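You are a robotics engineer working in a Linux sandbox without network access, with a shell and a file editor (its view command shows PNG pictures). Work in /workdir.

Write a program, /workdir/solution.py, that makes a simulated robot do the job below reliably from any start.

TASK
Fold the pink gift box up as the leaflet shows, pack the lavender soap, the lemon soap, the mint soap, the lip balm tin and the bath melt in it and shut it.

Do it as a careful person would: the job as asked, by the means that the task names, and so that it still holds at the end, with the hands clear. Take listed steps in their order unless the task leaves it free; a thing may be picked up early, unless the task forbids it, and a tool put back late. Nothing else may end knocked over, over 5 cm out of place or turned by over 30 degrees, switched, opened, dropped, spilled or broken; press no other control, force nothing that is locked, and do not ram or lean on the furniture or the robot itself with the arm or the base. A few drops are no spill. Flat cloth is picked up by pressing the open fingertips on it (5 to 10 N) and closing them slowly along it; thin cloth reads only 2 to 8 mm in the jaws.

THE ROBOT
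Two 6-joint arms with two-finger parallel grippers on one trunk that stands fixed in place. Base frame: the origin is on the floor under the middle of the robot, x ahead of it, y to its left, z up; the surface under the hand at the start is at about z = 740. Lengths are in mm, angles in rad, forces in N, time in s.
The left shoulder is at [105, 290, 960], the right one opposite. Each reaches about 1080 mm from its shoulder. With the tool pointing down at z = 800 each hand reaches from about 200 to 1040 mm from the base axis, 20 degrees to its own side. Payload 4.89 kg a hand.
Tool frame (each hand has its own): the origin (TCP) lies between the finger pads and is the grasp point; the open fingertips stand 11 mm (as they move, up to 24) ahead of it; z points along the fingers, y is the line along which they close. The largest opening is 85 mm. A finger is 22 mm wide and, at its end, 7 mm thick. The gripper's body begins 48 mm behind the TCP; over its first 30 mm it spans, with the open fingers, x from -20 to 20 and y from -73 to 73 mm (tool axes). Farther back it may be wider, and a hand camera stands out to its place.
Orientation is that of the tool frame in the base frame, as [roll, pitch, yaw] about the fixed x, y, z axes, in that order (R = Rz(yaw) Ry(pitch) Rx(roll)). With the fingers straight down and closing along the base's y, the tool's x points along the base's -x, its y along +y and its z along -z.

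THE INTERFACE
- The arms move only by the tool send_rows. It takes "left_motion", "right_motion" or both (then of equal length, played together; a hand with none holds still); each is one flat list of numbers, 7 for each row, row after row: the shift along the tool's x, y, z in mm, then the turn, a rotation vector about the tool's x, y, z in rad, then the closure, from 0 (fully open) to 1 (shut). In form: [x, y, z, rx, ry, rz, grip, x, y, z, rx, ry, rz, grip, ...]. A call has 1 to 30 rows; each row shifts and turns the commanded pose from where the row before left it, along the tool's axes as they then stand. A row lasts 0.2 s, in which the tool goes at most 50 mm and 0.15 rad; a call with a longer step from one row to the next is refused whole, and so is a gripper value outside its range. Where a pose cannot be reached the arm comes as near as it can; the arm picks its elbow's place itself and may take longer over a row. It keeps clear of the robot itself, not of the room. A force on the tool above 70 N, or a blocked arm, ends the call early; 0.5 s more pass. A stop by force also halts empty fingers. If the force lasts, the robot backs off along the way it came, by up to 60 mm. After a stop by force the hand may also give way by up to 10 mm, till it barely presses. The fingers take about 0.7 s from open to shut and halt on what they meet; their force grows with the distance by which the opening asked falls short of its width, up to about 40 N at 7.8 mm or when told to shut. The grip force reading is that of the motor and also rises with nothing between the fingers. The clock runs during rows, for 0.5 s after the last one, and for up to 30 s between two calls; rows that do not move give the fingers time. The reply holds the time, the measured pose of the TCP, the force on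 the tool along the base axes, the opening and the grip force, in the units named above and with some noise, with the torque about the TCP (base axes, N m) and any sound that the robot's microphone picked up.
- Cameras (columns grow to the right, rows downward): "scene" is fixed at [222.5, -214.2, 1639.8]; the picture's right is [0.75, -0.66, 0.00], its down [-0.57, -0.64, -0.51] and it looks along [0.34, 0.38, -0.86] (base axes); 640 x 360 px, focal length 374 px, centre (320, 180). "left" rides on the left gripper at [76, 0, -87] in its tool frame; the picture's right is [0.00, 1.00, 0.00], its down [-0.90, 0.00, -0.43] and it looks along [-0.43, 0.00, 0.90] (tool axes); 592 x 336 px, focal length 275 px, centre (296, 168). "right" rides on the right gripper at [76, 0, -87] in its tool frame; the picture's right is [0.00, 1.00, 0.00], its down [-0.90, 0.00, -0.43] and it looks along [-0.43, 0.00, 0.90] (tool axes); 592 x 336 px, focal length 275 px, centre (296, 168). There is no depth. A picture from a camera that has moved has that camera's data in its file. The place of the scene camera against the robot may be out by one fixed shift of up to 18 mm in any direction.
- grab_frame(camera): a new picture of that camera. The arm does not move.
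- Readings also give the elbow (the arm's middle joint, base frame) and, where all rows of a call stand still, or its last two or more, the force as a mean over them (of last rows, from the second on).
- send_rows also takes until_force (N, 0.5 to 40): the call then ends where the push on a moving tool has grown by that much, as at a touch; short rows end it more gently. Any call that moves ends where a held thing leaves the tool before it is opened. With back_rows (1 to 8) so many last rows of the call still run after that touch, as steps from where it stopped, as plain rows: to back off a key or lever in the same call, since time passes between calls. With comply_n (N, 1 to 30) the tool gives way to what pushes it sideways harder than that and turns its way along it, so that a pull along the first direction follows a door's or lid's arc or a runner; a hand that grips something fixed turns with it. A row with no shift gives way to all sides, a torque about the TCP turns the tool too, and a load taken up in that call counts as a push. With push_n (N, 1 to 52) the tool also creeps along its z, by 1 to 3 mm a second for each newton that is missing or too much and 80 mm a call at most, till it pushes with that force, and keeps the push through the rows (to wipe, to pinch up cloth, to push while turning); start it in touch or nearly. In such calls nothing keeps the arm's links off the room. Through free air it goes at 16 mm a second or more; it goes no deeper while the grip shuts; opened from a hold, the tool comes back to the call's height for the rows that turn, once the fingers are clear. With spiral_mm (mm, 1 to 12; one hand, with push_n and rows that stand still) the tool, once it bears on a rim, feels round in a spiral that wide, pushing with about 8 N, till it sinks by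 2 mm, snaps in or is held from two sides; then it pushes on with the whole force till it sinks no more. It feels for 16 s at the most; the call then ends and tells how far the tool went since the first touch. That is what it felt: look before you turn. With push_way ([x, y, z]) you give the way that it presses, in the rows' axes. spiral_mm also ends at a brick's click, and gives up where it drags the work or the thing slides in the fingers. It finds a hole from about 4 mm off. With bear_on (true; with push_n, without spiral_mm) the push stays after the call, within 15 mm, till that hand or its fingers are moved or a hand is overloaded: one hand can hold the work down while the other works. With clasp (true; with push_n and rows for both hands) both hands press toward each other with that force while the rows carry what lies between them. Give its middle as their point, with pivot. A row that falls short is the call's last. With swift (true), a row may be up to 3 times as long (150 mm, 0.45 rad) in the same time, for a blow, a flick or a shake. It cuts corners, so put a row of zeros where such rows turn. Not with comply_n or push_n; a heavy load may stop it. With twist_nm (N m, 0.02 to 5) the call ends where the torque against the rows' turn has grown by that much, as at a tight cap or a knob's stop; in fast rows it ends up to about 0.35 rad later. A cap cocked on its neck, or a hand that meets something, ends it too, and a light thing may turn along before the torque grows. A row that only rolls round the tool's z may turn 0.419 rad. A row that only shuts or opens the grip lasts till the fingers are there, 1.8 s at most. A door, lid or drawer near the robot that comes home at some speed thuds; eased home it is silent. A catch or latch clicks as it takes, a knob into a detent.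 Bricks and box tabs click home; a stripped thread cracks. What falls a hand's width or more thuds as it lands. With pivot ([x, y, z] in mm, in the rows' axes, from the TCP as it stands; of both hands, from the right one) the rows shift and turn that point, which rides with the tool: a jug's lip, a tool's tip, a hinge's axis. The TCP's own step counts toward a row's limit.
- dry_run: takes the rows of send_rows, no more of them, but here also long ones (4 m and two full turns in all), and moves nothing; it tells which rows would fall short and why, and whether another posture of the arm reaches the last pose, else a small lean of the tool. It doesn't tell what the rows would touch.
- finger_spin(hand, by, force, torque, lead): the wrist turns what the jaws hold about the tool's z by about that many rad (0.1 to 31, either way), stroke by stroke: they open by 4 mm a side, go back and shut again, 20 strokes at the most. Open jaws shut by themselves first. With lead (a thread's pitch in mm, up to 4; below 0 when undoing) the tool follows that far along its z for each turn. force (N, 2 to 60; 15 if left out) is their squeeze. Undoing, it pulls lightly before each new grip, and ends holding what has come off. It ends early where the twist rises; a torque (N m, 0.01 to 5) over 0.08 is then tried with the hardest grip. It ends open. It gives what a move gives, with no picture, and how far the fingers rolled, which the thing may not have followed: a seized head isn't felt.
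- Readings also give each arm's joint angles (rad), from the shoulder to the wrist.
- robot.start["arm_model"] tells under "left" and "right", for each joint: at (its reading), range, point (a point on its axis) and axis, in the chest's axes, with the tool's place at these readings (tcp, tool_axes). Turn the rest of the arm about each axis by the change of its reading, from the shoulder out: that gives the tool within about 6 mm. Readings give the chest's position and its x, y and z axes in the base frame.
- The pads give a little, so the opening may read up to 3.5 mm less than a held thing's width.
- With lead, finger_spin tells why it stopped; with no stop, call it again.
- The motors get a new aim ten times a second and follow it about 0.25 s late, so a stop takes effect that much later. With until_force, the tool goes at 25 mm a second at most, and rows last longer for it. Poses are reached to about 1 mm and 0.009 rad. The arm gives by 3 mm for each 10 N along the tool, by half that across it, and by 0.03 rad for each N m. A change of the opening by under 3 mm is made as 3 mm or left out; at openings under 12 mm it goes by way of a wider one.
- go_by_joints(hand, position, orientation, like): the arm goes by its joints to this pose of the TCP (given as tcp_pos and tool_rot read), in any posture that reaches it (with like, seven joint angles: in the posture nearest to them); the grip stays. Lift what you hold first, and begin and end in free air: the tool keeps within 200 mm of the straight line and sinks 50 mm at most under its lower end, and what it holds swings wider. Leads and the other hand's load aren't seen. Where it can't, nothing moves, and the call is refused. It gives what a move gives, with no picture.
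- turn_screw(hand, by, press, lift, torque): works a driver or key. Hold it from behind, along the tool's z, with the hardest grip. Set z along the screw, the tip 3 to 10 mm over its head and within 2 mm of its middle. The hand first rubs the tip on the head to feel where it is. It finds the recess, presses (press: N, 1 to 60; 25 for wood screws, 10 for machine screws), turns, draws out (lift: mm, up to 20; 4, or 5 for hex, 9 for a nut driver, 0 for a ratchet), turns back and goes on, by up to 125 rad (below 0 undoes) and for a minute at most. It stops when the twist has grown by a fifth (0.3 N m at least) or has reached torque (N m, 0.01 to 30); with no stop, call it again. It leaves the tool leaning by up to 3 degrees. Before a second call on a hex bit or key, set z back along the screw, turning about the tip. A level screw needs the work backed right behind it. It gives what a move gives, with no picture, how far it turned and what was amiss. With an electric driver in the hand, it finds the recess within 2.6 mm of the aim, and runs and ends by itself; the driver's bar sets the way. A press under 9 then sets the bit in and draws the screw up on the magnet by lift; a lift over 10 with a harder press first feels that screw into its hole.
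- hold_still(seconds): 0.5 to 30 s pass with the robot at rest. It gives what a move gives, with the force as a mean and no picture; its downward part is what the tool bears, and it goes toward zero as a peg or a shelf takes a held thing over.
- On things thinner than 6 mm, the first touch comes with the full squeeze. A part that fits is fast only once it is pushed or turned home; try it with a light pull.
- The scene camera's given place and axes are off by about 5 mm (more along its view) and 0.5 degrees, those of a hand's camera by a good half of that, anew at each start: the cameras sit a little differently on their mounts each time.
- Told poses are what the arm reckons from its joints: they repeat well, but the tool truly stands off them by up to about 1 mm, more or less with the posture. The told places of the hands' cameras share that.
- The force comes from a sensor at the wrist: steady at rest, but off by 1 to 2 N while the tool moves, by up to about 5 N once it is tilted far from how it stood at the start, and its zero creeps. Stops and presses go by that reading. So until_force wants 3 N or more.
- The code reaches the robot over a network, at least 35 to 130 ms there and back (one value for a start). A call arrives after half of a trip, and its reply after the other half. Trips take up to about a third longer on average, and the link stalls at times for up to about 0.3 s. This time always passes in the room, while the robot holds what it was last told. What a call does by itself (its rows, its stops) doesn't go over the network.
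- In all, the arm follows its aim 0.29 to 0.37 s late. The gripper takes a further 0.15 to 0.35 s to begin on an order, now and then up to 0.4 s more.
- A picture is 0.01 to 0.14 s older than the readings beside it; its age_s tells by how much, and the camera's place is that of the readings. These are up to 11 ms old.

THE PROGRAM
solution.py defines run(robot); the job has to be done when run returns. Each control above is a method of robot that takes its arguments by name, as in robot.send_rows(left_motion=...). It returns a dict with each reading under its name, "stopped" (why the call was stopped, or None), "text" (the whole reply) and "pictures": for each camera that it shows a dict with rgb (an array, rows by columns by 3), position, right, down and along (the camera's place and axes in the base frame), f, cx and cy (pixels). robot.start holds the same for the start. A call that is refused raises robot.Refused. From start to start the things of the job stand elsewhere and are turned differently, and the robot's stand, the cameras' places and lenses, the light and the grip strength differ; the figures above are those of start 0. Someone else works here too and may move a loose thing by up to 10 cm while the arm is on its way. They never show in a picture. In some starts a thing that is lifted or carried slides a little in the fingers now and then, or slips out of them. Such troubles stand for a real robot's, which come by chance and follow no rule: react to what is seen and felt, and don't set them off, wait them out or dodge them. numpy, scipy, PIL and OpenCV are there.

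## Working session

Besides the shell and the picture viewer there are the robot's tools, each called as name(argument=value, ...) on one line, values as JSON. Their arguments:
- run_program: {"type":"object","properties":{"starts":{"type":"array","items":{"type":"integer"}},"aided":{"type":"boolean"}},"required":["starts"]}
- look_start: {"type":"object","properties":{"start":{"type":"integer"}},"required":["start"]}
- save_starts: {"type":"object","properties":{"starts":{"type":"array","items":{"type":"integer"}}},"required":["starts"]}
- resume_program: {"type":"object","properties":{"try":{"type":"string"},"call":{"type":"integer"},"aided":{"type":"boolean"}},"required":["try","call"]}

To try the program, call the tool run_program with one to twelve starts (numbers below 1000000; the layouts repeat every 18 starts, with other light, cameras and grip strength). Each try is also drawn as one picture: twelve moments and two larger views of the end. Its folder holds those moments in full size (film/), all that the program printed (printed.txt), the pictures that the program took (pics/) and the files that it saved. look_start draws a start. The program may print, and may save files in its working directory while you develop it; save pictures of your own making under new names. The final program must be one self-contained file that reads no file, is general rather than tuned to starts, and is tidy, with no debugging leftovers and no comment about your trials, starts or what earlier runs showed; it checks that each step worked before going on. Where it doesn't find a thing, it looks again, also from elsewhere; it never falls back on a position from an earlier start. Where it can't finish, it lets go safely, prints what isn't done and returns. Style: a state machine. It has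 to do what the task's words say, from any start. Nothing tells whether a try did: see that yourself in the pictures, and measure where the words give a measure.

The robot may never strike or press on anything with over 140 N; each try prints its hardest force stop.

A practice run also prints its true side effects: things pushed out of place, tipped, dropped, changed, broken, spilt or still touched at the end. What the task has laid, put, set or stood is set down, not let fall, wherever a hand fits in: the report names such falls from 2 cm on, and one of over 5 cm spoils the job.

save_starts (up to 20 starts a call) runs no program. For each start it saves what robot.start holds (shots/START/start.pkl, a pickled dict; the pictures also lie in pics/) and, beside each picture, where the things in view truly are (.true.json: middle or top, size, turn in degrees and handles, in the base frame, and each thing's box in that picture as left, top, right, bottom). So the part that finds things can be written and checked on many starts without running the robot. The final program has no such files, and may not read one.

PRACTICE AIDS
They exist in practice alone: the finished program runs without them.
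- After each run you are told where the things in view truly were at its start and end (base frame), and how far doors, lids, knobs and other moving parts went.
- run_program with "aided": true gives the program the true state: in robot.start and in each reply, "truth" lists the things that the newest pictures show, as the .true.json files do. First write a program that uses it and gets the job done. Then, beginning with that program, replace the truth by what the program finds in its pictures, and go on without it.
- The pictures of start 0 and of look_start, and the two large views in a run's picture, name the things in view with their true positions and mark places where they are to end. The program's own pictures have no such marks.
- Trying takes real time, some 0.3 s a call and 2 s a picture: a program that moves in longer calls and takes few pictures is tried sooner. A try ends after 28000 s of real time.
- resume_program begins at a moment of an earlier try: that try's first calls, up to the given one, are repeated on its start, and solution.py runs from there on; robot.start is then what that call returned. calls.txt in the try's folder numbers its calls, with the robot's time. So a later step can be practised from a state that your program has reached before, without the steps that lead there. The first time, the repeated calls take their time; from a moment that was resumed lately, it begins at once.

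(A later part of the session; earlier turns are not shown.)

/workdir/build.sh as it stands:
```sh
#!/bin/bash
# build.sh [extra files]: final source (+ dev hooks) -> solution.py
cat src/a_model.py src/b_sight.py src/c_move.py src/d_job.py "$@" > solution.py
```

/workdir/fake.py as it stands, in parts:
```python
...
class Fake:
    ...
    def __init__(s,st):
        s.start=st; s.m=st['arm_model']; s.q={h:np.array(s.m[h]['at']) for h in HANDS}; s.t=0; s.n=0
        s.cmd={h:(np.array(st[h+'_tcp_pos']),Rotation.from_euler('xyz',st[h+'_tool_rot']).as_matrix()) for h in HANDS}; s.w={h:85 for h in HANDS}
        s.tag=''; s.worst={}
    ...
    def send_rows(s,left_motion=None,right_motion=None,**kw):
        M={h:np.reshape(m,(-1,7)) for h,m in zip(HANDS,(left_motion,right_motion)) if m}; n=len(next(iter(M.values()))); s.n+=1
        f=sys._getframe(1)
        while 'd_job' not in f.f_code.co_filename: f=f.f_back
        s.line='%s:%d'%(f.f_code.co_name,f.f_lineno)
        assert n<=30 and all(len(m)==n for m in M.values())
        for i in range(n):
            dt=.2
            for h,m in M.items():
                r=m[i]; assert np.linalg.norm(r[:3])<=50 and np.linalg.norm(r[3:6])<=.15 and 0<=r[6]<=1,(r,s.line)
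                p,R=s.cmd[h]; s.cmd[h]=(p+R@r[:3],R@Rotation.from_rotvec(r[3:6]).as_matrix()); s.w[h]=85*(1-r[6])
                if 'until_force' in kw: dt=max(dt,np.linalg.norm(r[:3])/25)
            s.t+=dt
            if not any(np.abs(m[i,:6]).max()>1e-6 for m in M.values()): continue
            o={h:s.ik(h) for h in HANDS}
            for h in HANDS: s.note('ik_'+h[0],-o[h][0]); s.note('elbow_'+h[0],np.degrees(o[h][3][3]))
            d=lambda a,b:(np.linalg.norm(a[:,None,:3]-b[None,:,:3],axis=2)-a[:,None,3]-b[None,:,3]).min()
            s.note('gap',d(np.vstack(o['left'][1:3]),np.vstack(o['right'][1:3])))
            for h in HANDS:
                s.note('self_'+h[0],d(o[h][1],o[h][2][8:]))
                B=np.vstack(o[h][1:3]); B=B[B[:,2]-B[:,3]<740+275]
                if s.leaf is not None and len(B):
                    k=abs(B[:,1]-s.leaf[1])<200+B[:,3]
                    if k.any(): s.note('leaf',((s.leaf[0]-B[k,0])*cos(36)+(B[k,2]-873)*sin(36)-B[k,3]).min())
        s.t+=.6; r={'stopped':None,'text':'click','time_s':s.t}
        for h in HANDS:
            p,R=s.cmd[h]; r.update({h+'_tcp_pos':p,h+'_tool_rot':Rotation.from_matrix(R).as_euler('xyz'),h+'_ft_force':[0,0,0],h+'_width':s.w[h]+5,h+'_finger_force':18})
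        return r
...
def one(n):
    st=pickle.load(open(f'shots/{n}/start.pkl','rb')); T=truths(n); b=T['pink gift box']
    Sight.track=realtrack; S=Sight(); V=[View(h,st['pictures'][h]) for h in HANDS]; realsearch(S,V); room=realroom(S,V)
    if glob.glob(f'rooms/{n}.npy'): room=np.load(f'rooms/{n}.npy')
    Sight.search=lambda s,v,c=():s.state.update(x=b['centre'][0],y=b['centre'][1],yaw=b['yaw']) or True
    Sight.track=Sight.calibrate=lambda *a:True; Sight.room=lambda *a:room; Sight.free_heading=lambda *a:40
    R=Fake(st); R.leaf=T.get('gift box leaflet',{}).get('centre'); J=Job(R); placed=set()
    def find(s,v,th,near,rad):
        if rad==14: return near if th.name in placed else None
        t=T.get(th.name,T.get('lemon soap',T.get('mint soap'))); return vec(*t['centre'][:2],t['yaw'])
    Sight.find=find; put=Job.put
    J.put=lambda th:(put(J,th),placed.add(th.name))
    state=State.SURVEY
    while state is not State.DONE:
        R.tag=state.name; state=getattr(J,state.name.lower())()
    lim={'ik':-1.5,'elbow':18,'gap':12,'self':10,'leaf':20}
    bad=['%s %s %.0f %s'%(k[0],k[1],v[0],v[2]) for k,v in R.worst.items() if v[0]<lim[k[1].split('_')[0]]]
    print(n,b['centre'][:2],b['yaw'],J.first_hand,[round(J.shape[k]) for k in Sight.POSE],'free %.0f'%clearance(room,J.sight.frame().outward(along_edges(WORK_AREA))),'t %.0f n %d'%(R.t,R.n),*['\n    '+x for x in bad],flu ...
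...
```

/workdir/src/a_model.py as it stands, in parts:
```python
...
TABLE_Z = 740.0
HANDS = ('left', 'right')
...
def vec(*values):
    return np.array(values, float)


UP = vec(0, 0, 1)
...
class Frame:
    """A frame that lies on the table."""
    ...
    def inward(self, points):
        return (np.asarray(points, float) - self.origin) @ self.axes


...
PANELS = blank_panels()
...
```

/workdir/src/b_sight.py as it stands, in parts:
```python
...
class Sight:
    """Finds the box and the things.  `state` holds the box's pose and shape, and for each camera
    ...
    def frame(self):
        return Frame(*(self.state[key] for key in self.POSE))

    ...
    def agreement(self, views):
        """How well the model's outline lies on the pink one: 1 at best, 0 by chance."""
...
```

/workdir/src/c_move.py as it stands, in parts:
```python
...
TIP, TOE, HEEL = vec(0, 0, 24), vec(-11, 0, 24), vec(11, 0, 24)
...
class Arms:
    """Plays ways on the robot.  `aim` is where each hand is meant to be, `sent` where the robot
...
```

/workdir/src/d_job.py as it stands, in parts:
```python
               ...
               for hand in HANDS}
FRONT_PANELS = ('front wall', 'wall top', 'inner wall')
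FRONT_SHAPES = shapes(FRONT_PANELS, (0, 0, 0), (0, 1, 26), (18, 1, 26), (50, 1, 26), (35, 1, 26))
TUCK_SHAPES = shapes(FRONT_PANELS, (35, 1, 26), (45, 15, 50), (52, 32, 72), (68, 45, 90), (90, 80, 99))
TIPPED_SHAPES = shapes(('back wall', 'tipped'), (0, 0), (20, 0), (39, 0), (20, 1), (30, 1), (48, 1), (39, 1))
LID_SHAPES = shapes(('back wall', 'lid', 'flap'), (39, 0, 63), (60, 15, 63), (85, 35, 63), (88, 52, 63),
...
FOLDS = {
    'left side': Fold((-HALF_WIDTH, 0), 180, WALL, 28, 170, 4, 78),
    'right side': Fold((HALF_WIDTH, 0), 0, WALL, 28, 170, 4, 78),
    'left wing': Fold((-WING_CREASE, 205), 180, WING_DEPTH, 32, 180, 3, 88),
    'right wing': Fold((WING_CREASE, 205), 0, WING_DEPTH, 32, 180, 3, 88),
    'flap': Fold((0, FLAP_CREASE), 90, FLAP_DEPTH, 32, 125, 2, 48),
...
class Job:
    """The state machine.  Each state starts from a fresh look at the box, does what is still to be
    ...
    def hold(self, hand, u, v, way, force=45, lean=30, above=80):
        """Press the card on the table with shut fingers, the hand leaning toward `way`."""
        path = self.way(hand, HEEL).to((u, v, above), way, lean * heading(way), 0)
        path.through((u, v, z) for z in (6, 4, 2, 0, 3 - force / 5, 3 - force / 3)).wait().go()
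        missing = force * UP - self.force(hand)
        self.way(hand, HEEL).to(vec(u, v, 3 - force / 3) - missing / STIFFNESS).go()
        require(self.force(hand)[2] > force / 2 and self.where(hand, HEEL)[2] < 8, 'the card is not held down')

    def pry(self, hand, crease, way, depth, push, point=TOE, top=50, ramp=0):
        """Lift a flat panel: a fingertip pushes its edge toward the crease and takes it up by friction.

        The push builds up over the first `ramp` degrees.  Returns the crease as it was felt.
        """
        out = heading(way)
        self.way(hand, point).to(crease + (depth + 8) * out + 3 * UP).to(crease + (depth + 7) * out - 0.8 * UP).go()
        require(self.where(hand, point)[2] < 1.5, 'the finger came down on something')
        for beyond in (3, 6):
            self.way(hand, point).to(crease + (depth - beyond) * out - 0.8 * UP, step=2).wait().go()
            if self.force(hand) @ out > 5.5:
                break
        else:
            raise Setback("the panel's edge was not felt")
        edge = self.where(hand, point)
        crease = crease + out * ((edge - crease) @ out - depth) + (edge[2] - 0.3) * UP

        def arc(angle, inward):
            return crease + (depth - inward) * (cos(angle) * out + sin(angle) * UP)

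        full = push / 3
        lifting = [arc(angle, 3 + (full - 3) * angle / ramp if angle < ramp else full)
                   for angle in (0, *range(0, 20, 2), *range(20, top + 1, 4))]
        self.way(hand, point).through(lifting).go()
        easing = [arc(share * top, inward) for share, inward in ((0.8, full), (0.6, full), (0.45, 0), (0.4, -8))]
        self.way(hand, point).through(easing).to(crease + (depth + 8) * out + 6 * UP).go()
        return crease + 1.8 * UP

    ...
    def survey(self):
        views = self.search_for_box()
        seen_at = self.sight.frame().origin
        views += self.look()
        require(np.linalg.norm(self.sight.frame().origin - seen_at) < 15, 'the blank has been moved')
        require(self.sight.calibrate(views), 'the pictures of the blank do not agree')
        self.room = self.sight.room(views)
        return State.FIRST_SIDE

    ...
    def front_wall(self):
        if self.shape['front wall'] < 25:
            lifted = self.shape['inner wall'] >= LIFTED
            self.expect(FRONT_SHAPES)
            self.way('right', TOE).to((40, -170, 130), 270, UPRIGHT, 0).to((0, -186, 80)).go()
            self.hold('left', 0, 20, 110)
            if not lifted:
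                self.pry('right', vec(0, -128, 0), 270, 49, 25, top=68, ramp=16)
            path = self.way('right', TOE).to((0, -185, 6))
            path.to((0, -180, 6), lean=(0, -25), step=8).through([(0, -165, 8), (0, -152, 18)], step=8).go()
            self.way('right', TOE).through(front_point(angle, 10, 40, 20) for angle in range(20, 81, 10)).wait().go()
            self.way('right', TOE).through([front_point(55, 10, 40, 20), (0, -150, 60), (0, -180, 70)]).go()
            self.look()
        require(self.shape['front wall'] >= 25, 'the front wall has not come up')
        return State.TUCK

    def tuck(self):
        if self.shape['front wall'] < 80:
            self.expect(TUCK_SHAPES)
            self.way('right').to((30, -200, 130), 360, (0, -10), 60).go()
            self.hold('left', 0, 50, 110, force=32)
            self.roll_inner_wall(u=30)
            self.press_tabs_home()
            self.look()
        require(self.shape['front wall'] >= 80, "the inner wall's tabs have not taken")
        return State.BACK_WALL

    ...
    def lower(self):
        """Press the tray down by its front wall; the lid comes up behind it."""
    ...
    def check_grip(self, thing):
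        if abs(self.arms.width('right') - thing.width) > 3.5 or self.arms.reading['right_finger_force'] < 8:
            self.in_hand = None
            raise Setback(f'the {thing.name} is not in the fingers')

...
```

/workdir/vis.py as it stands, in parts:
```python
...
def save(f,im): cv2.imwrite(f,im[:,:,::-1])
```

```bash
cd /workdir && (python3 fake.py 0 1 3 4 5 6 7 8 9 > /tmp/f1.txt 2>&1 & python3 fake.py 10 11 12 13 14 15 16 17 > /tmp/f2.txt 2>&1; wait); cat /tmp/f1.txt /tmp/f2.txt
```

```text
0 [579.0, 308.0] -38.0 left [465, 315, -100] free 41 t 490 n 200 
    FRONT_WALL ik_l -2 views_from:218 
    LID_PARTS gap 7 pry:293 
    SHUT gap 11 views_from:218
1 [439.0, 111.0] -75.0 left [435, 120, -55] free 44 t 474 n 200 
    LID_PARTS gap 7 pry:291
3 [440.0, 228.0] -44.0 right [465, 150, -55] free 15 t 475 n 200 
    LID_PARTS gap 7 pry:291
4 [446.0, 214.0] -78.0 left [480, 165, -65] free 21 t 477 n 200 
    LID_PARTS gap 7 pry:291
5 [490.0, 186.0] -117.0 left [465, 240, -95] free 45 t 473 n 200 
    LID_PARTS gap 7 pry:293
6 [477.0, 114.0] 19.0 right [465, 120, -70] free 59 t 484 n 201 
    LID_PARTS gap 7 pry:291
7 [514.0, 164.0] -2.0 right [450, 90, -70] free 37 t 477 n 200 
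    LID_PARTS gap 7 pry:291
8 [531.0, 132.0] -97.0 left [465, 225, -95] free 50 t 479 n 200 
    LID_PARTS gap 7 pry:293
9 [454.0, 233.0] 14.0 right [450, 240, -100] free 17 t 490 n 201 
    LID_PARTS gap 7 pry:293
10 [452.0, 177.0] -30.0 right [465, 150, -55] free 58 t 473 n 200 
    LID_PARTS gap 7 pry:291
11 [453.0, 192.0] -105.0 left [450, 315, -100] free 46 t 477 n 200 
    FRONT_WALL ik_l -3 hold:263 
    LID_PARTS gap 7 pry:293 
    SHUT gap 10 views_from:218
12 [472.0, 88.0] -54.0 left [435, 105, -55] free 39 t 474 n 200 
    LID_PARTS gap 7 pry:291
13 [447.0, 172.0] -64.0 right [450, 225, -100] free 19 t 479 n 200 
    LID_PARTS gap 7 pry:293
14 [480.0, 222.0] -107.0 left [465, 135, -65] free 45 t 474 n 200 
    LID_PARTS gap 7 pry:291
15 [559.0, 80.0] -77.0 left [465, 120, -70] free 50 t 476 n 200 
    LID_PARTS gap 7 pry:291
16 [451.0, 358.0] -82.0 left [450, 330, -100] free 12 t 483 n 200 
    FRONT_WALL ik_l -8 pry:293 
    TUCK ik_l -5 roll_inner_wall:447 
    LID_PARTS gap 7 pry:293 
    PACK elbow_r 17 views_from:218 
    SHUT gap 7 views_from:218
17 [464.0, 258.0] -29.0 right [435, 105, -60] free 37 t 471 n 200 
    LID_PARTS gap 7 pry:291
```

```bash
cd /workdir && python3 - <<'E'
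p='/workdir/src/d_job.py'; s=open(p).read()
s=s.replace("self.hold('left', 0, 20, 110)","self.hold('left', 0, 20, self.toward_lid())")
s=s.replace("self.hold('left', 0, 50, 110, force=32)","self.hold('left', 0, 50, self.toward_lid(), force=32)")
s=s.replace('''    def pry(self, hand''','''    def toward_lid(self):
        """The heading nearest to the lid's that the left wrist reaches with ease."""
        return max(110, 28 - self.shape['yaw'])

    def pry(self, hand''')
open(p,'w').write(s)
E
cat > dev.py <<'E'


# ======== development hooks
import builtins, os, pickle, sys, time, traceback
STOP_AT, OVERRIDE, BEGIN = None, False, None
def print(*a):
    with open('log.txt','a') as f: builtins.print(*a,file=f)
def _f(v,n=1): return '('+' '.join('%.*f'%(n,x) for x in v)+')'
NAMES={'flap':'lid flap','left wing':'left lid wing','right wing':'right lid wing'}
def true_state(truth):
    T={t['name'].replace('pink gift box ',''):t for t in truth}
    if 'pink gift box' not in T: return None,T
    b=T['pink gift box']; S={k:T[NAMES.get(k,k)]['now'] for k in PANELS if NAMES.get(k,k) in T}
    S['tipped']=float(b['tilt']>12)
    L={'back wall':(0,76.5),'lid':(0,124.5),'lid flap':(0,267.4),'left lid wing':(-87,195.9),'right lid wing':(87,195.9)} if S['tipped'] else {'back wall':(0,76.5),'front wall':(0,-76.5),'left side':(-91.5,0),'right side':(91.5,0)}
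    if not S['tipped'] and abs(S.get('back wall',9))<1: L.update({'lid flap':(0,267.4),'left lid wing':(-87,195.9),'right lid wing':(87,195.9)})
    P=[(complex(*l),complex(*T[k]['pivot'][:2])) for k,l in L.items() if k in T]
    if not S['tipped']: P.append((0j,complex(*b['centre'][:2])))
    if len(P)>2:
        l,w=np.array(P).T; r=((w-w.mean())*np.conj(l-l.mean())).sum(); r/=abs(r); o=w.mean()-r*l.mean()
        S.update(x=o.real,y=o.imag,yaw=float(np.degrees(np.angle(r))))
    else: S.update(x=b['centre'][0],y=b['centre'][1],yaw=b['yaw'])
    return S,T
def short(k): return ''.join(w[0] for w in k.split())+('d' if k=='lid' else '')
class Proxy:
    def __init__(s,r): s.r=r; s.start=r.start; s.Refused=r.Refused; s.n=0; s.truth=r.start.get('truth',[]); s.seen={}; s.t=0; s.last=r.start
    def call(s,f,**k):
        r=f(**k); s.n+=1; s.truth=r.get('truth',s.truth); s.t=r.get('time_s',s.t); return r
    def grab_frame(s,**k): return s.call(s.r.grab_frame,**k)
    def send_rows(s,**k):
        r=s.call(s.r.send_rows,**k); f=sys._getframe(1)
        while f.f_back and not isinstance(f.f_locals.get('self'),Job): f=f.f_back
        S,T=true_state(s.truth); fr=Frame(S['x'],S['y'],S['yaw']) if S else JOB.sight.frame(); o=[]
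        for h in HANDS:
            if h+'_motion' in k:
                p=vec(*r[h+'_tcp_pos'])-TABLE_Z*UP+Rotation.from_euler('xyz',r[h+'_tool_rot']).as_matrix()@TIP
                o+=[h[0],_f(fr.inward(p)),'F'+_f(vec(*r[h+'_ft_force'])@fr.axes,0),'w%.0f/%.0f'%(r[h+'_width'],r[h+'_finger_force'])]
        for key,v in (S or {}).items():
            if abs(v-s.seen.get(key,0))>(.9 if key in('x','y','yaw','tipped') else 2.5): s.seen[key]=v; o.append('%s=%.0f'%(short(key) if key!='yaw' else 'yaw',v))
        o+=[l[:110] for l in r['text'].split('\n') if l.startswith(('heard','stopped'))]
        print('#%d %.0fs %s'%(s.n,s.t,f.f_code.co_name),*o); return r
RECORDS=[]
def record(kind,views,**k):
    RECORDS.append(dict(kind=kind,calls=[(v.call,v.hand) for v in views],truth=PROXY.truth,**k)); pickle.dump(RECORDS,open('records.pkl','wb'))
_view=Arms.view
def _v(s,hand):
    v=_view(s,hand); v.call=PROXY.n; return v
Arms.view=_v
def compare(tag,s,views,ok,before,choices,t0):
    record(tag,views,before=before,after=dict(s.state),choices=choices)
    S,T=true_state(PROXY.truth); a=s.agreement(views); head='  %s #%d ok=%d a=%.2f cpu %.1f'%(tag.upper(),PROXY.n,ok,a,time.process_time()-t0)
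    if not S: print(head,_f([s.state[k] for k in Sight.POSE]),*['%s=%.0f'%(short(k),s.state[k]) for c in choices for k in c[0]]); return ok
    e=Frame(S['x'],S['y'],S['yaw']).inward((s.state['x'],s.state['y'],0)); dy=(s.state['yaw']-S['yaw']+180)%360-180
    bad=[k for k in S if k not in Sight.POSE and abs(S[k]-s.state[k])>(5 if k!='tipped' else .5)]
    over=OVERRIDE and tag=='track' and (not ok or np.hypot(*e[:2])>(3.5 if s.state['left',0] else 12) or abs(dy)>1.5 or any(k=='tipped' or abs(S[k]-s.state[k])>14 for k in bad))
    print(head,'err',_f([e[0],e[1],dy]),*['%s=%.0f/%.0f'%(short(k),s.state[k],S[k]) for k in bad],'OVERRIDE' if over else '')
    if over: s.state.update(S); return True
    return ok or (OVERRIDE and tag=='calibrate')
_track,_cal,_find,_room=Sight.track,Sight.calibrate,Sight.find,Sight.room
def _t(s,views,choices=()):
    b=dict(s.state); t0=time.process_time(); return compare('track',s,views,_track(s,views,choices),b,choices,t0)
def _c(s,views):
    b=dict(s.state); t0=time.process_time(); r=compare('calibrate',s,views,_cal(s,views),b,(),t0); print('  mounts',_f([s.state[k] for k in Sight.MOUNTS],2)); return r
def _fi(s,view,thing,near,radius):
    r=_find(s,view,thing,near,radius); t=true_state(PROXY.truth)[1].get(thing.name)
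    record('find',[view],before=dict(s.state),thing=thing.name,near=near,radius=radius)
    there=t is not None and np.abs(vec(*t['centre'][:2])-near[:2]).max()<radius
    e=None if r is None or t is None else vec(*(r[:2]-t['centre'][:2]),(r[2]-t['yaw']+90)%180-90 if thing.length>thing.width else 0)
    over=OVERRIDE and t is not None and ((there and (r is None or np.abs(e).max()>(6 if radius<50 else 25))) or (not there and r is not None))
    if r is not None or there or radius>20: print('  FIND #%d %s r%d'%(PROXY.n,thing.name,radius),None if r is None else _f(r) if e is None else 'err'+_f(e),'OVERRIDE' if over else '')
    if over: return vec(*t['centre'][:2],t['yaw']) if there else None
    return r
def _r(s,views):
    r=_room(s,views); np.save('room.npy',r.astype(np.float16)); return r
Sight.track,Sight.calibrate,Sight.find,Sight.room=_t,_c,_fi,_r
class Stop(Exception): pass
def wrap(state):
    f=getattr(Job,state.name.lower())
    def g(s):
        print('== %s after #%d'%(state.name,PROXY.n))
        pickle.dump(dict(shape=dict(s.shape),room=s.room,first_hand=s.first_hand,packed=s.packed,choices=s.choices),open('job_%03d.pkl'%PROXY.n,'wb'))
        if state.name==STOP_AT: raise Stop
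        return f(s)
    setattr(Job,state.name.lower(),g)
for _s in list(State)[:-1]: wrap(_s)
def run(robot):
    global PROXY,JOB
    PROXY=Proxy(robot); JOB=Job(PROXY)
    try: JOB.run()
    except Stop: pass
    except Exception: print(traceback.format_exc()); builtins.print(traceback.format_exc().split('\n')[-2][:150])
E
echo "STOP_AT, OVERRIDE = 'SECOND_SIDE', True" > cfg.py; ./build.sh dev.py cfg.py; python3 -c "import solution"
```

```text
(no output)
```

run_program(starts=[0,1,3,5,6,7,8,9,11,13,16,17], aided=true)

```text
start 0: the program ran to its end; ended at 73 s after 29 calls; force stops 0; side effects: none; picture: runs/026_start0/film.png
truly, at the start (base frame, mm): pink gift box middle [579.0, 308.0, 741.0], turned -38.0 degrees; lavender soap middle [619.0, -43.0, 753.0], turned 123.0 degrees; pink gift box inside top [580.0, 309.0, 743.0], turned -38.0 degrees; lemon soap middle [575.0, 26.0, 753.0], turned 123.0 degrees; mint soap middle [565.0, -77.0, 753.0], turned 123.0 degrees; lip balm tin middle [519.0, -8.0, 753.0], turned 123.0 degrees; bath melt middle [490.0, -78.0, 753.0], turned 123.0 degrees; pink gift box left lid wing middle [619.0, 530.0, 741.0], turned to 0.0 degrees (shut 90.0, open 0.0); pink gift box left back ear middle [549.0, 458.0, 741.0], turned to 0.0 degrees (shut 90.0, open 0.0); pink gift box lid middle [700.0, 463.0, 741.0], turned to 0.0 degrees (shut 90.0, open 0.0); pink gift box back wall middle [641.0, 387.0, 741.0], turned to -0.0 degrees (shut 90.0, open 0.0); pink gift box lid flap middle [756.0, 534.0, 741.0], turned to 0.0 degrees (shut 90.0, open 0.0); pink gift box left side middle [488.0, 379.0, 741.0], turned to 0.0 degrees (shut 90.0, open 0.0); white treat tray middle [544.0, -43.0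, 747.0], turned 123.0 degrees; pink gift box right lid wing middle [784.0, 400.0, 741.0], turned to 0.0 degrees (shut 90.0, open 0.0); pink gift box right back ear middle [731.0, 316.0, 741.0], turned to 0.0 degrees (shut 90.0, open 0.0)
truly, at the end (base frame, mm): pink gift box middle [466.0, 315.0, 742.0], turned -100.0 degrees; lavender soap middle [619.0, -43.0, 753.0], turned 123.0 degrees; pink gift box inside top [468.0, 315.0, 743.0], turned -100.0 degrees; lemon soap middle [575.0, 26.0, 753.0], turned 123.0 degrees; mint soap middle [565.0, -77.0, 753.0], turned 123.0 degrees; lip balm tin middle [519.0, -8.0, 753.0], turned 123.0 degrees; pink gift box left side middle [482.0, 405.0, 766.0], turned to 90.1 degrees (shut 90.0, open 0.0); pink gift box left back ear middle [577.0, 406.0, 765.0], turned to -40.2 degrees (shut 90.0, open 0.0); pink gift box right side middle [446.0, 201.0, 742.0], turned to 0.0 degrees (shut 90.0, open 0.0); pink gift box left front ear middle [391.0, 440.0, 766.0], turned to -40.2 degrees (shut 90.0, open 0.0); pink gift box right back ear middle [545.0, 184.0, 742.0], turned to 0.2 degrees (shut 90.0, open 0.0); pink gift box right front ear middle [346.0, 219.0, 742.0], turned to -0.0 degrees (shut 90.0, open 0.0); pink gift box back wall middle [565.0, 298.0, 741.0], turned to 0.0 degrees (shut 90.0, open 0.0); pink gift box front wall middle [367.0, 332.0, 742.0], turned to -0.0 degrees (shut 90.0, open 0.0); pink gift box left lid wing middle [680.0, 385.0, 742.0], turned to 0.0 degrees (shut 90.0, open 0.0); pink gift box right lid wing middle [645.0, 177.0, 742.0], turned to 0.0 degrees (shut 90.0, open 0.0)
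truly, parts that move: pink gift box left lid wing turns from 90 (shut) to 0 (open) degrees: 0 at the start, 0 to 0 on the way, 0 at the end; pink gift box left back ear turns from 90 (shut) to 0 (open) degrees: 0 at the start, -74.9 to 0 on the way, -40.2 at the end; pink gift box lid turns from 90 (shut) to 0 (open) degrees: 0 at the start, 0 to 0 on the way, -0 at the end; pink gift box back wall turns from 90 (shut) to 0 (open) degrees: -0 at the start, -0 to 0.1 on the way, 0 at the end; pink gift box lid flap turns from 90 (shut) to 0 (open) degrees: 0 at the start, 0 to 0 on the way, 0 at the end; pink gift box left side turns from 90 (shut) to 0 (open) degrees: 0 at the start, 0 to 159.7 on the way, 90.1 at the end; pink gift box right lid wing turns from 90 (shut) to 0 (open) degrees: 0 at the start, 0 to 0 on the way, 0 at the end; pink gift box right back ear turns from 90 (shut) to 0 (open) degrees: 0 at the start, 0 to 0.2 on the way, 0.2 at the end

start 1: the program ran to its end; ended at 65 s after 29 calls; force stops 0; side effects: none; picture: runs/026_start1/film.png
truly, at the start (base frame, mm): pink gift box middle [439.0, 111.0, 741.0], turned -75.0 degrees; lavender soap middle [430.0, -253.0, 753.0], turned 78.0 degrees; pink gift box inside top [441.0, 111.0, 743.0], turned -75.0 degrees; lemon soap middle [448.0, -173.0, 753.0], turned 78.0 degrees; mint soap middle [367.0, -240.0, 753.0], turned 78.0 degrees; lip balm tin middle [383.0, -158.0, 753.0], turned 78.0 degrees; bath melt middle [313.0, -187.0, 753.0], turned 78.0 degrees; yellow towel middle [574.0, -474.0, 765.0], its own corners [[614.0, -414.0, 747.0], [674.0, -547.0, 757.0], [571.0, -516.0, 813.0], [490.0, -414.0, 747.0]], 30% lying open; small towel tub middle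 [600.0, -475.0, 762.0], turned -90.0 degrees; pink gift box back wall middle [536.0, 138.0, 741.0], turned to -0.0 degrees (shut 90.0, open 0.0); pink gift box lid middle [629.0, 163.0, 741.0], turned to 0.0 degrees (shut 90.0, open 0.0); pink gift box left back ear middle [505.0, 249.0, 741.0], turned to 0.0 degrees (shut 90.0, open 0.0); pink gift box right back ear middle [567.0, 26.0, 741.0], turned to 0.0 degrees (shut 90.0, open 0.0); pink gift box left lid wing middle [603.0, 265.0, 741.0], turned to 0.0 degrees (shut 90.0, open 0.0); pink gift box right lid wing middle [659.0, 62.0, 741.0], turned to 0.0 degrees (shut 90.0, open 0.0); pink gift box left side middle [409.0, 222.0, 741.0], turned to 0.0 degrees (shut 90.0, open 0.0)
truly, at the end (base frame, mm): pink gift box middle [430.0, 103.0, 742.0], turned -65.0 degrees; lavender soap middle [430.0, -253.0, 753.0], turned 78.0 degrees; pink gift box inside top [432.0, 104.0, 743.0], turned -65.0 degrees; lemon soap middle [448.0, -173.0, 753.0], turned 78.0 degrees; mint soap middle [367.0, -240.0, 753.0], turned 78.0 degrees; lip balm tin middle [383.0, -158.0, 753.0], turned 78.0 degrees; bath melt middle [313.0, -187.0, 753.0], turned 78.0 degrees; pink gift box left side middle [392.0, 186.0, 766.0], turned to 89.9 degrees (shut 90.0, open 0.0); pink gift box left back ear middle [470.0, 242.0, 765.0], turned to -41.3 degrees (shut 90.0, open 0.0); pink gift box right side middle [479.0, -2.0, 742.0], turned to 0.0 degrees (shut 90.0, open 0.0); pink gift box right back ear middle [570.0, 40.0, 742.0], turned to 0.1 degrees (shut 90.0, open 0.0); pink gift box left front ear middle [298.0, 164.0, 765.0], turned to -41.3 degrees (shut 90.0, open 0.0); pink gift box back wall middle [522.0, 145.0, 742.0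], turned to -0.1 degrees (shut 90.0, open 0.0); pink gift box right front ear middle [386.0, -45.0, 742.0], turned to 0.1 degrees (shut 90.0, open 0.0); pink gift box right lid wing middle [655.0, 91.0, 742.0], turned to 0.0 degrees (shut 90.0, open 0.0); pink gift box left lid wing middle [567.0, 282.0, 742.0], turned to 0.0 degrees (shut 90.0, open 0.0)
truly, parts that move: pink gift box back wall turns from 90 (shut) to 0 (open) degrees: -0 at the start, -0.1 to -0 on the way, -0.1 at the end; pink gift box lid turns from 90 (shut) to 0 (open) degrees: 0 at the start, 0 to 0 on the way, -0 at the end; pink gift box left back ear turns from 90 (shut) to 0 (open) degrees: 0 at the start, -76.5 to 0.1 on the way, -41.3 at the end; pink gift box right back ear turns from 90 (shut) to 0 (open) degrees: 0 at the start, 0 to 0.1 on the way, 0.1 at the end; pink gift box left lid wing turns from 90 (shut) to 0 (open) degrees: 0 at the start, 0 to 0 on the way, 0 at the end; pink gift box right lid wing turns from 90 (shut) to 0 (open) degrees: 0 at the start, 0 to 0 on the way, 0 at the end; pink gift box left side turns from 90 (shut) to 0 (open) degrees: 0 at the start, 0 to 160.3 on the way, 89.9 at the end; pink gift box right side turns from 90 (shut) to 0 (open) degrees: 0 at the start, 0 to 0 on the way, 0 at the end

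start 3: the program ran to its end; ended at 48 s after 21 calls; force stops 0; side effects: none; picture: runs/026_start3/film.png
truly, at the start (base frame, mm): pink gift box middle [440.0, 228.0, 741.0], turned -44.0 degrees; lavender soap middle [401.0, -225.0, 753.0], turned -14.0 degrees; pink gift box inside top [441.0, 229.0, 743.0], turned -44.0 degrees; lemon soap middle [481.0, -245.0, 753.0], turned -14.0 degrees; mint soap middle [416.0, -163.0, 753.0], turned -14.0 degrees; lip balm tin middle [497.0, -181.0, 753.0], turned -14.0 degrees; bath melt middle [470.0, -110.0, 753.0], turned -14.0 degrees; yellow towel middle [574.0, -474.0, 765.0], its own corners [[614.0, -414.0, 747.0], [674.0, -547.0, 757.0], [571.0, -516.0, 813.0], [490.0, -414.0, 747.0]], 30% lying open; small towel tub middle [600.0, -475.0, 762.0], turned -90.0 degrees; pink gift box right side middle [524.0, 148.0, 741.0], turned to 0.0 degrees (shut 90.0, open 0.0); pink gift box right back ear middle [593.0, 221.0, 741.0], turned to 0.0 degrees (shut 90.0, open 0.0); pink gift box right front ear middle [453.0, 74.0, 741.0], turned to -0.0 degrees (shut 90.0, open 0.0); pink gift box right lid wing middle [654.0, 299.0, 741.0], turned to 0.0 degrees (shut 90.0, open 0.0); pink gift box back wall middle [510.0, 301.0, 741.0], turned to -0.0 degrees (shut 90.0, open 0.0); gift box leaflet middle [880.0, 200.0, 873.0], turned -87.0 degrees; pink gift box front wall middle [371.0, 155.0, 741.0], turned to -0.0 degrees (shut 90.0, open 0.0)
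truly, at the end (base frame, mm): pink gift box middle [439.0, 229.0, 742.0], turned -43.0 degrees; pink gift box inside top [440.0, 230.0, 743.0], turned -43.0 degrees; bath melt middle [470.0, -110.0, 753.0], turned -14.0 degrees; pink gift box right side middle [505.0, 166.0, 766.0], turned to 90.9 degrees (shut 90.0, open 0.0); pink gift box right back ear middle [582.0, 223.0, 766.0], turned to -38.3 degrees (shut 90.0, open 0.0); pink gift box right front ear middle [452.0, 84.0, 766.0], turned to -38.3 degrees (shut 90.0, open 0.0); pink gift box left back ear middle [424.0, 381.0, 742.0], turned to 0.0 degrees (shut 90.0, open 0.0); pink gift box left side middle [355.0, 308.0, 742.0], turned to 0.0 degrees (shut 90.0, open 0.0); pink gift box back wall middle [508.0, 302.0, 742.0], turned to 0.0 degrees (shut 90.0, open 0.0); pink gift box left lid wing middle [500.0, 446.0, 742.0], turned to 0.0 degrees (shut 90.0, open 0.0); pink gift box front wall middle [370.0, 156.0, 742.0], turned to 0.0 degrees (shut 90.0, open 0.0); pink gift box left front ear middle [285.0, 234.0, 742.0], turned to 0.0 degrees (shut 90.0, open 0.0); pink gift box lid middle [574.0, 371.0, 742.0], turned to -0.0 degrees (shut 90.0, open 0.0); pink gift box wall top middle [351.0, 136.0, 742.0], turned to -0.0 degrees (shut 90.0, open 0.0); pink gift box right lid wing middle [653.0, 301.0, 742.0], turned to -0.0 degrees (shut 90.0, open 0.0); pink gift box inner wall middle [332.0, 116.0, 742.0], turned to -0.0 degrees (shut 90.0, open 0.0)
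truly, parts that move: pink gift box right side turns from 90 (shut) to 0 (open) degrees: 0 at the start, 0 to 159 on the way, 90.9 at the end; pink gift box right back ear turns from 90 (shut) to 0 (open) degrees: 0 at the start, -72.4 to 0 on the way, -38.3 at the end; pink gift box right front ear turns from 90 (shut) to 0 (open) degrees: -0 at the start, -72.4 to -0 on the way, -38.3 at the end; pink gift box right lid wing turns from 90 (shut) to 0 (open) degrees: 0 at the start, 0 to 0 on the way, -0 at the end; pink gift box back wall turns from 90 (shut) to 0 (open) degrees: -0 at the start, -0 to -0 on the way, 0 at the end; pink gift box front wall turns from 90 (shut) to 0 (open) degrees: -0 at the start, -0 to -0 on the way, 0 at the end; pink gift box lid turns from 90 (shut) to 0 (open) degrees: 0 at the start, 0 to 0 on the way, -0 at the end; pink gift box left back ear turns from 90 (shut) to 0 (open) degrees: 0 at the start, 0 to 0 on the way, 0 at the end

start 5: the program ran to its end; ended at 67 s after 29 calls; force stops 0; side effects: none; picture: runs/026_start5/film.png
truly, at the start (base frame, mm): pink gift box middle [490.0, 186.0, 741.0], turned -117.0 degrees; lavender soap middle [560.0, -41.0, 753.0], turned -139.0 degrees; pink gift box inside top [492.0, 185.0, 743.0], turned -117.0 degrees; lemon soap middle [498.0, -95.0, 753.0], turned -139.0 degrees; mint soap middle [602.0, -89.0, 753.0], turned -139.0 degrees; lip balm tin middle [541.0, -145.0, 753.0], turned -139.0 degrees; bath melt middle [614.0, -163.0, 753.0], turned -139.0 degrees; pink gift box back wall middle [580.0, 140.0, 741.0], turned to -0.0 degrees (shut 90.0, open 0.0); pink gift box left side middle [542.0, 289.0, 741.0], turned to 0.0 degrees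 (shut 90.0, open 0.0); pink gift box left back ear middle [632.0, 244.0, 741.0], turned to 0.0 degrees (shut 90.0, open 0.0); pink gift box right side middle [438.0, 82.0, 741.0], turned to 0.0 degrees (shut 90.0, open 0.0); pink gift box front wall middle [400.0, 231.0, 741.0], turned to -0.0 degrees (shut 90.0, open 0.0); white treat tray middle [572.0, -115.0, 747.0], turned -139.0 degrees; pink gift box right back ear middle [528.0, 38.0, 741.0], turned to 0.0 degrees (shut 90.0, open 0.0); pink gift box lid middle [665.0, 97.0, 741.0], turned to 0.0 degrees (shut 90.0, open 0.0); pink gift box wall top middle [376.0, 243.0, 741.0], turned to -0.0 degrees (shut 90.0, open 0.0)
truly, at the end (base frame, mm): pink gift box middle [464.0, 240.0, 742.0], turned -95.0 degrees; lavender soap middle [559.0, -42.0, 753.0], turned -139.0 degrees; pink gift box inside top [466.0, 240.0, 743.0], turned -95.0 degrees; lemon soap middle [498.0, -96.0, 753.0], turned -139.0 degrees; mint soap middle [601.0, -90.0, 753.0], turned -139.0 degrees; lip balm tin middle [541.0, -146.0, 753.0], turned -139.0 degrees; bath melt middle [614.0, -164.0, 753.0], turned -139.0 degrees; pink gift box left side middle [473.0, 331.0, 766.0], turned to 89.8 degrees (shut 90.0, open 0.0); pink gift box left back ear middle [567.0, 341.0, 765.0], turned to -40.7 degrees (shut 90.0, open 0.0); pink gift box right side middle [454.0, 125.0, 742.0], turned to 0.0 degrees (shut 90.0, open 0.0); pink gift box left front ear middle [379.0, 359.0, 765.0], turned to -40.7 degrees (shut 90.0, open 0.0); pink gift box right back ear middle [554.0, 116.0, 742.0], turned to 0.0 degrees (shut 90.0, open 0.0); pink gift box back wall middle [565.0, 231.0, 742.0], turned to -0.1 degrees (shut 90.0, open 0.0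); pink gift box right front ear middle [352.0, 134.0, 742.0], turned to 0.4 degrees (shut 90.0, open 0.0); pink gift box right lid wing middle [654.0, 118.0, 742.0], turned to 0.0 degrees (shut 90.0, open 0.0); pink gift box left lid wing middle [672.0, 328.0, 742.0], turned to 0.0 degrees (shut 90.0, open 0.0)
truly, parts that move: pink gift box back wall turns from 90 (shut) to 0 (open) degrees: -0 at the start, -0.1 to -0 on the way, -0.1 at the end; pink gift box left side turns from 90 (shut) to 0 (open) degrees: 0 at the start, 0 to 160 on the way, 89.8 at the end; pink gift box left back ear turns from 90 (shut) to 0 (open) degrees: 0 at the start, -75.7 to 0 on the way, -40.7 at the end; pink gift box right side turns from 90 (shut) to 0 (open) degrees: 0 at the start, 0 to 0 on the way, 0 at the end; pink gift box front wall turns from 90 (shut) to 0 (open) degrees: -0 at the start, -0 to 0.4 on the way, 0.4 at the end; pink gift box right back ear turns from 90 (shut) to 0 (open) degrees: 0 at the start, 0 to 0 on the way, 0 at the end; pink gift box lid turns from 90 (shut) to 0 (open) degrees: 0 at the start, 0 to 0 on the way, 0 at the end; pink gift box wall top turns from 90 (shut) to 0 (open) degrees: -0 at the start, -0 to -0 on the way, 0 at the end

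start 6: the program ran to its end; ended at 75 s after 31 calls; force stops 0; side effects: none; picture: runs/026_start6/film.png
truly, at the start (base frame, mm): pink gift box middle [477.0, 114.0, 741.0], turned 19.0 degrees; lavender soap middle [418.0, -244.0, 753.0], turned -30.0 degrees; pink gift box inside top [477.0, 116.0, 743.0], turned 19.0 degrees; lemon soap middle [489.0, -285.0, 753.0], turned -30.0 degrees; mint soap middle [450.0, -189.0, 753.0], turned -30.0 degrees; lip balm tin middle [523.0, -228.0, 753.0], turned -30.0 degrees; bath melt middle [516.0, -153.0, 753.0], turned -30.0 degrees; yellow towel middle [674.0, -474.0, 765.0], its own corners [[714.0, -414.0, 747.0], [774.0, -547.0, 757.0], [671.0, -516.0, 813.0], [590.0, -414.0, 747.0]], 30% lying open; small towel tub middle [700.0, -475.0, 762.0], turned -90.0 degrees; pink gift box right front ear middle [620.0, 55.0, 741.0], turned to -0.0 degrees (shut 90.0, open 0.0); pink gift box right side middle [587.0, 151.0, 741.0], turned to 0.0 degrees (shut 90.0, open 0.0); pink gift box front wall middle [510.0, 19.0, 741.0], turned to -0.0 degrees (shut 90.0, open 0.0); pink gift box wall top middle [519.0, -7.0, 741.0], turned to -0.0 degrees (shut 90.0, open 0.0); pink gift box inner wall middle [527.0, -33.0, 741.0], turned to -0.0 degrees (shut 90.0, open 0.0); pink gift box right back ear middle [554.0, 246.0, 741.0], turned to 0.0 degrees (shut 90.0, open 0.0); pink gift box back wall middle [444.0, 209.0, 741.0], turned to -0.0 degrees (shut 90.0, open 0.0)
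truly, at the end (base frame, mm): pink gift box middle [466.0, 179.0, 742.0], turned -100.0 degrees; lavender soap middle [418.0, -244.0, 753.0], turned -30.0 degrees; pink gift box inside top [467.0, 179.0, 743.0], turned -100.0 degrees; lemon soap middle [489.0, -285.0, 753.0], turned -30.0 degrees; mint soap middle [450.0, -189.0, 753.0], turned -30.0 degrees; lip balm tin middle [523.0, -228.0, 753.0], turned -30.0 degrees; bath melt middle [516.0, -153.0, 753.0], turned -30.0 degrees; pink gift box right side middle [450.0, 89.0, 766.0], turned to 90.1 degrees (shut 90.0, open 0.0); pink gift box right back ear middle [540.0, 57.0, 765.0], turned to -36.7 degrees (shut 90.0, open 0.0); pink gift box left side middle [486.0, 293.0, 742.0], turned to 0.0 degrees (shut 90.0, open 0.0); pink gift box right front ear middle [352.0, 89.0, 766.0], turned to -36.7 degrees (shut 90.0, open 0.0); pink gift box left back ear middle [585.0, 275.0, 742.0], turned to 0.0 degrees (shut 90.0, open 0.0); pink gift box back wall middle [565.0, 162.0, 742.0], turned to -0.0 degrees (shut 90.0, open 0.0); pink gift box left front ear middle [385.0, 311.0, 742.0], turned to 0.1 degrees (shut 90.0, open 0.0); pink gift box right lid wing middle [644.0, 41.0, 742.0], turned to 0.0 degrees (shut 90.0, open 0.0); pink gift box front wall middle [366.0, 197.0, 742.0], turned to 0.0 degrees (shut 90.0, open 0.0)
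truly, parts that move: pink gift box right front ear turns from 90 (shut) to 0 (open) degrees: -0 at the start, -70.7 to -0 on the way, -36.7 at the end; pink gift box right side turns from 90 (shut) to 0 (open) degrees: 0 at the start, 0 to 158.4 on the way, 90.1 at the end; pink gift box front wall turns from 90 (shut) to 0 (open) degrees: -0 at the start, -0 to 0.1 on the way, 0 at the end; pink gift box wall top turns from 90 (shut) to 0 (open) degrees: -0 at the start, -0 to -0 on the way, 0 at the end; pink gift box inner wall turns from 90 (shut) to 0 (open) degrees: -0 at the start, -0 to -0 on the way, -0 at the end; pink gift box right back ear turns from 90 (shut) to 0 (open) degrees: 0 at the start, -70.6 to 0 on the way, -36.7 at the end; pink gift box back wall turns from 90 (shut) to 0 (open) degrees: -0 at the start, -0 to -0 on the way, -0 at the end; pink gift box right lid wing turns from 90 (shut) to 0 (open) degrees: 0 at the start, 0 to 0 on the way, 0 at the end

start 7: the program ran to its end; ended at 70 s after 30 calls; force stops 0; side effects: none; picture: runs/026_start7/film.png
truly, at the start (base frame, mm): pink gift box middle [514.0, 164.0, 741.0], turned -2.0 degrees; lavender soap middle [553.0, -291.0, 753.0], turned 84.0 degrees; pink gift box inside top [514.0, 166.0, 743.0], turned -2.0 degrees; lemon soap middle [562.0, -209.0, 753.0], turned 84.0 degrees; mint soap middle [490.0, -284.0, 753.0], turned 84.0 degrees; lip balm tin middle [497.0, -201.0, 753.0], turned 84.0 degrees; bath melt middle [430.0, -237.0, 753.0], turned 84.0 degrees; white treat tray middle [494.0, -244.0, 747.0], turned 84.0 degrees; yellow towel middle [624.0, -524.0, 765.0], its own corners [[664.0, -464.0, 747.0], [724.0, -597.0, 757.0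], [621.0, -566.0, 813.0], [540.0, -464.0, 747.0]], 30% lying open; pink gift box front wall middle [511.0, 63.0, 741.0], turned to -0.0 degrees (shut 90.0, open 0.0); pink gift box right side middle [630.0, 160.0, 741.0], turned to 0.0 degrees (shut 90.0, open 0.0); pink gift box wall top middle [510.0, 36.0, 741.0], turned to -0.0 degrees (shut 90.0, open 0.0); pink gift box right front ear middle [626.0, 57.0, 741.0], turned to -0.0 degrees (shut 90.0, open 0.0); small towel tub middle [650.0, -525.0, 762.0], turned -90.0 degrees; pink gift box inner wall middle [509.0, 9.0, 741.0], turned to 0.0 degrees (shut 90.0, open 0.0); pink gift box back wall middle [517.0, 265.0, 741.0], turned to -0.0 degrees (shut 90.0, open 0.0)
truly, at the end (base frame, mm): pink gift box middle [450.0, 136.0, 742.0], turned -55.0 degrees; pink gift box inside top [451.0, 137.0, 743.0], turned -55.0 degrees; lip balm tin middle [497.0, -201.0, 753.0], turned 84.0 degrees; pink gift box right side middle [502.0, 60.0, 766.0], turned to 89.9 degrees (shut 90.0, open 0.0); pink gift box right back ear middle [589.0, 101.0, 765.0], turned to -37.8 degrees (shut 90.0, open 0.0); pink gift box left side middle [384.0, 230.0, 742.0], turned to 0.0 degrees (shut 90.0, open 0.0); pink gift box right front ear middle [434.0, -9.0, 765.0], turned to -37.8 degrees (shut 90.0, open 0.0); pink gift box left back ear middle [466.0, 288.0, 742.0], turned to 0.1 degrees (shut 90.0, open 0.0); pink gift box back wall middle [533.0, 193.0, 742.0], turned to -0.0 degrees (shut 90.0, open 0.0); pink gift box left front ear middle [300.0, 172.0, 742.0], turned to 0.1 degrees (shut 90.0, open 0.0); pink gift box right lid wing middle [674.0, 163.0, 742.0], turned to 0.0 degrees (shut 90.0, open 0.0); pink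 gift box front wall middle [367.0, 78.0, 742.0], turned to 0.1 degrees (shut 90.0, open 0.0); pink gift box left lid wing middle [553.0, 336.0, 742.0], turned to 0.0 degrees (shut 90.0, open 0.0); pink gift box wall top middle [345.0, 62.0, 742.0], turned to 0.0 degrees (shut 90.0, open 0.0); pink gift box lid middle [611.0, 248.0, 742.0], turned to 0.0 degrees (shut 90.0, open 0.0); pink gift box inner wall middle [323.0, 47.0, 742.0], turned to -0.0 degrees (shut 90.0, open 0.0)
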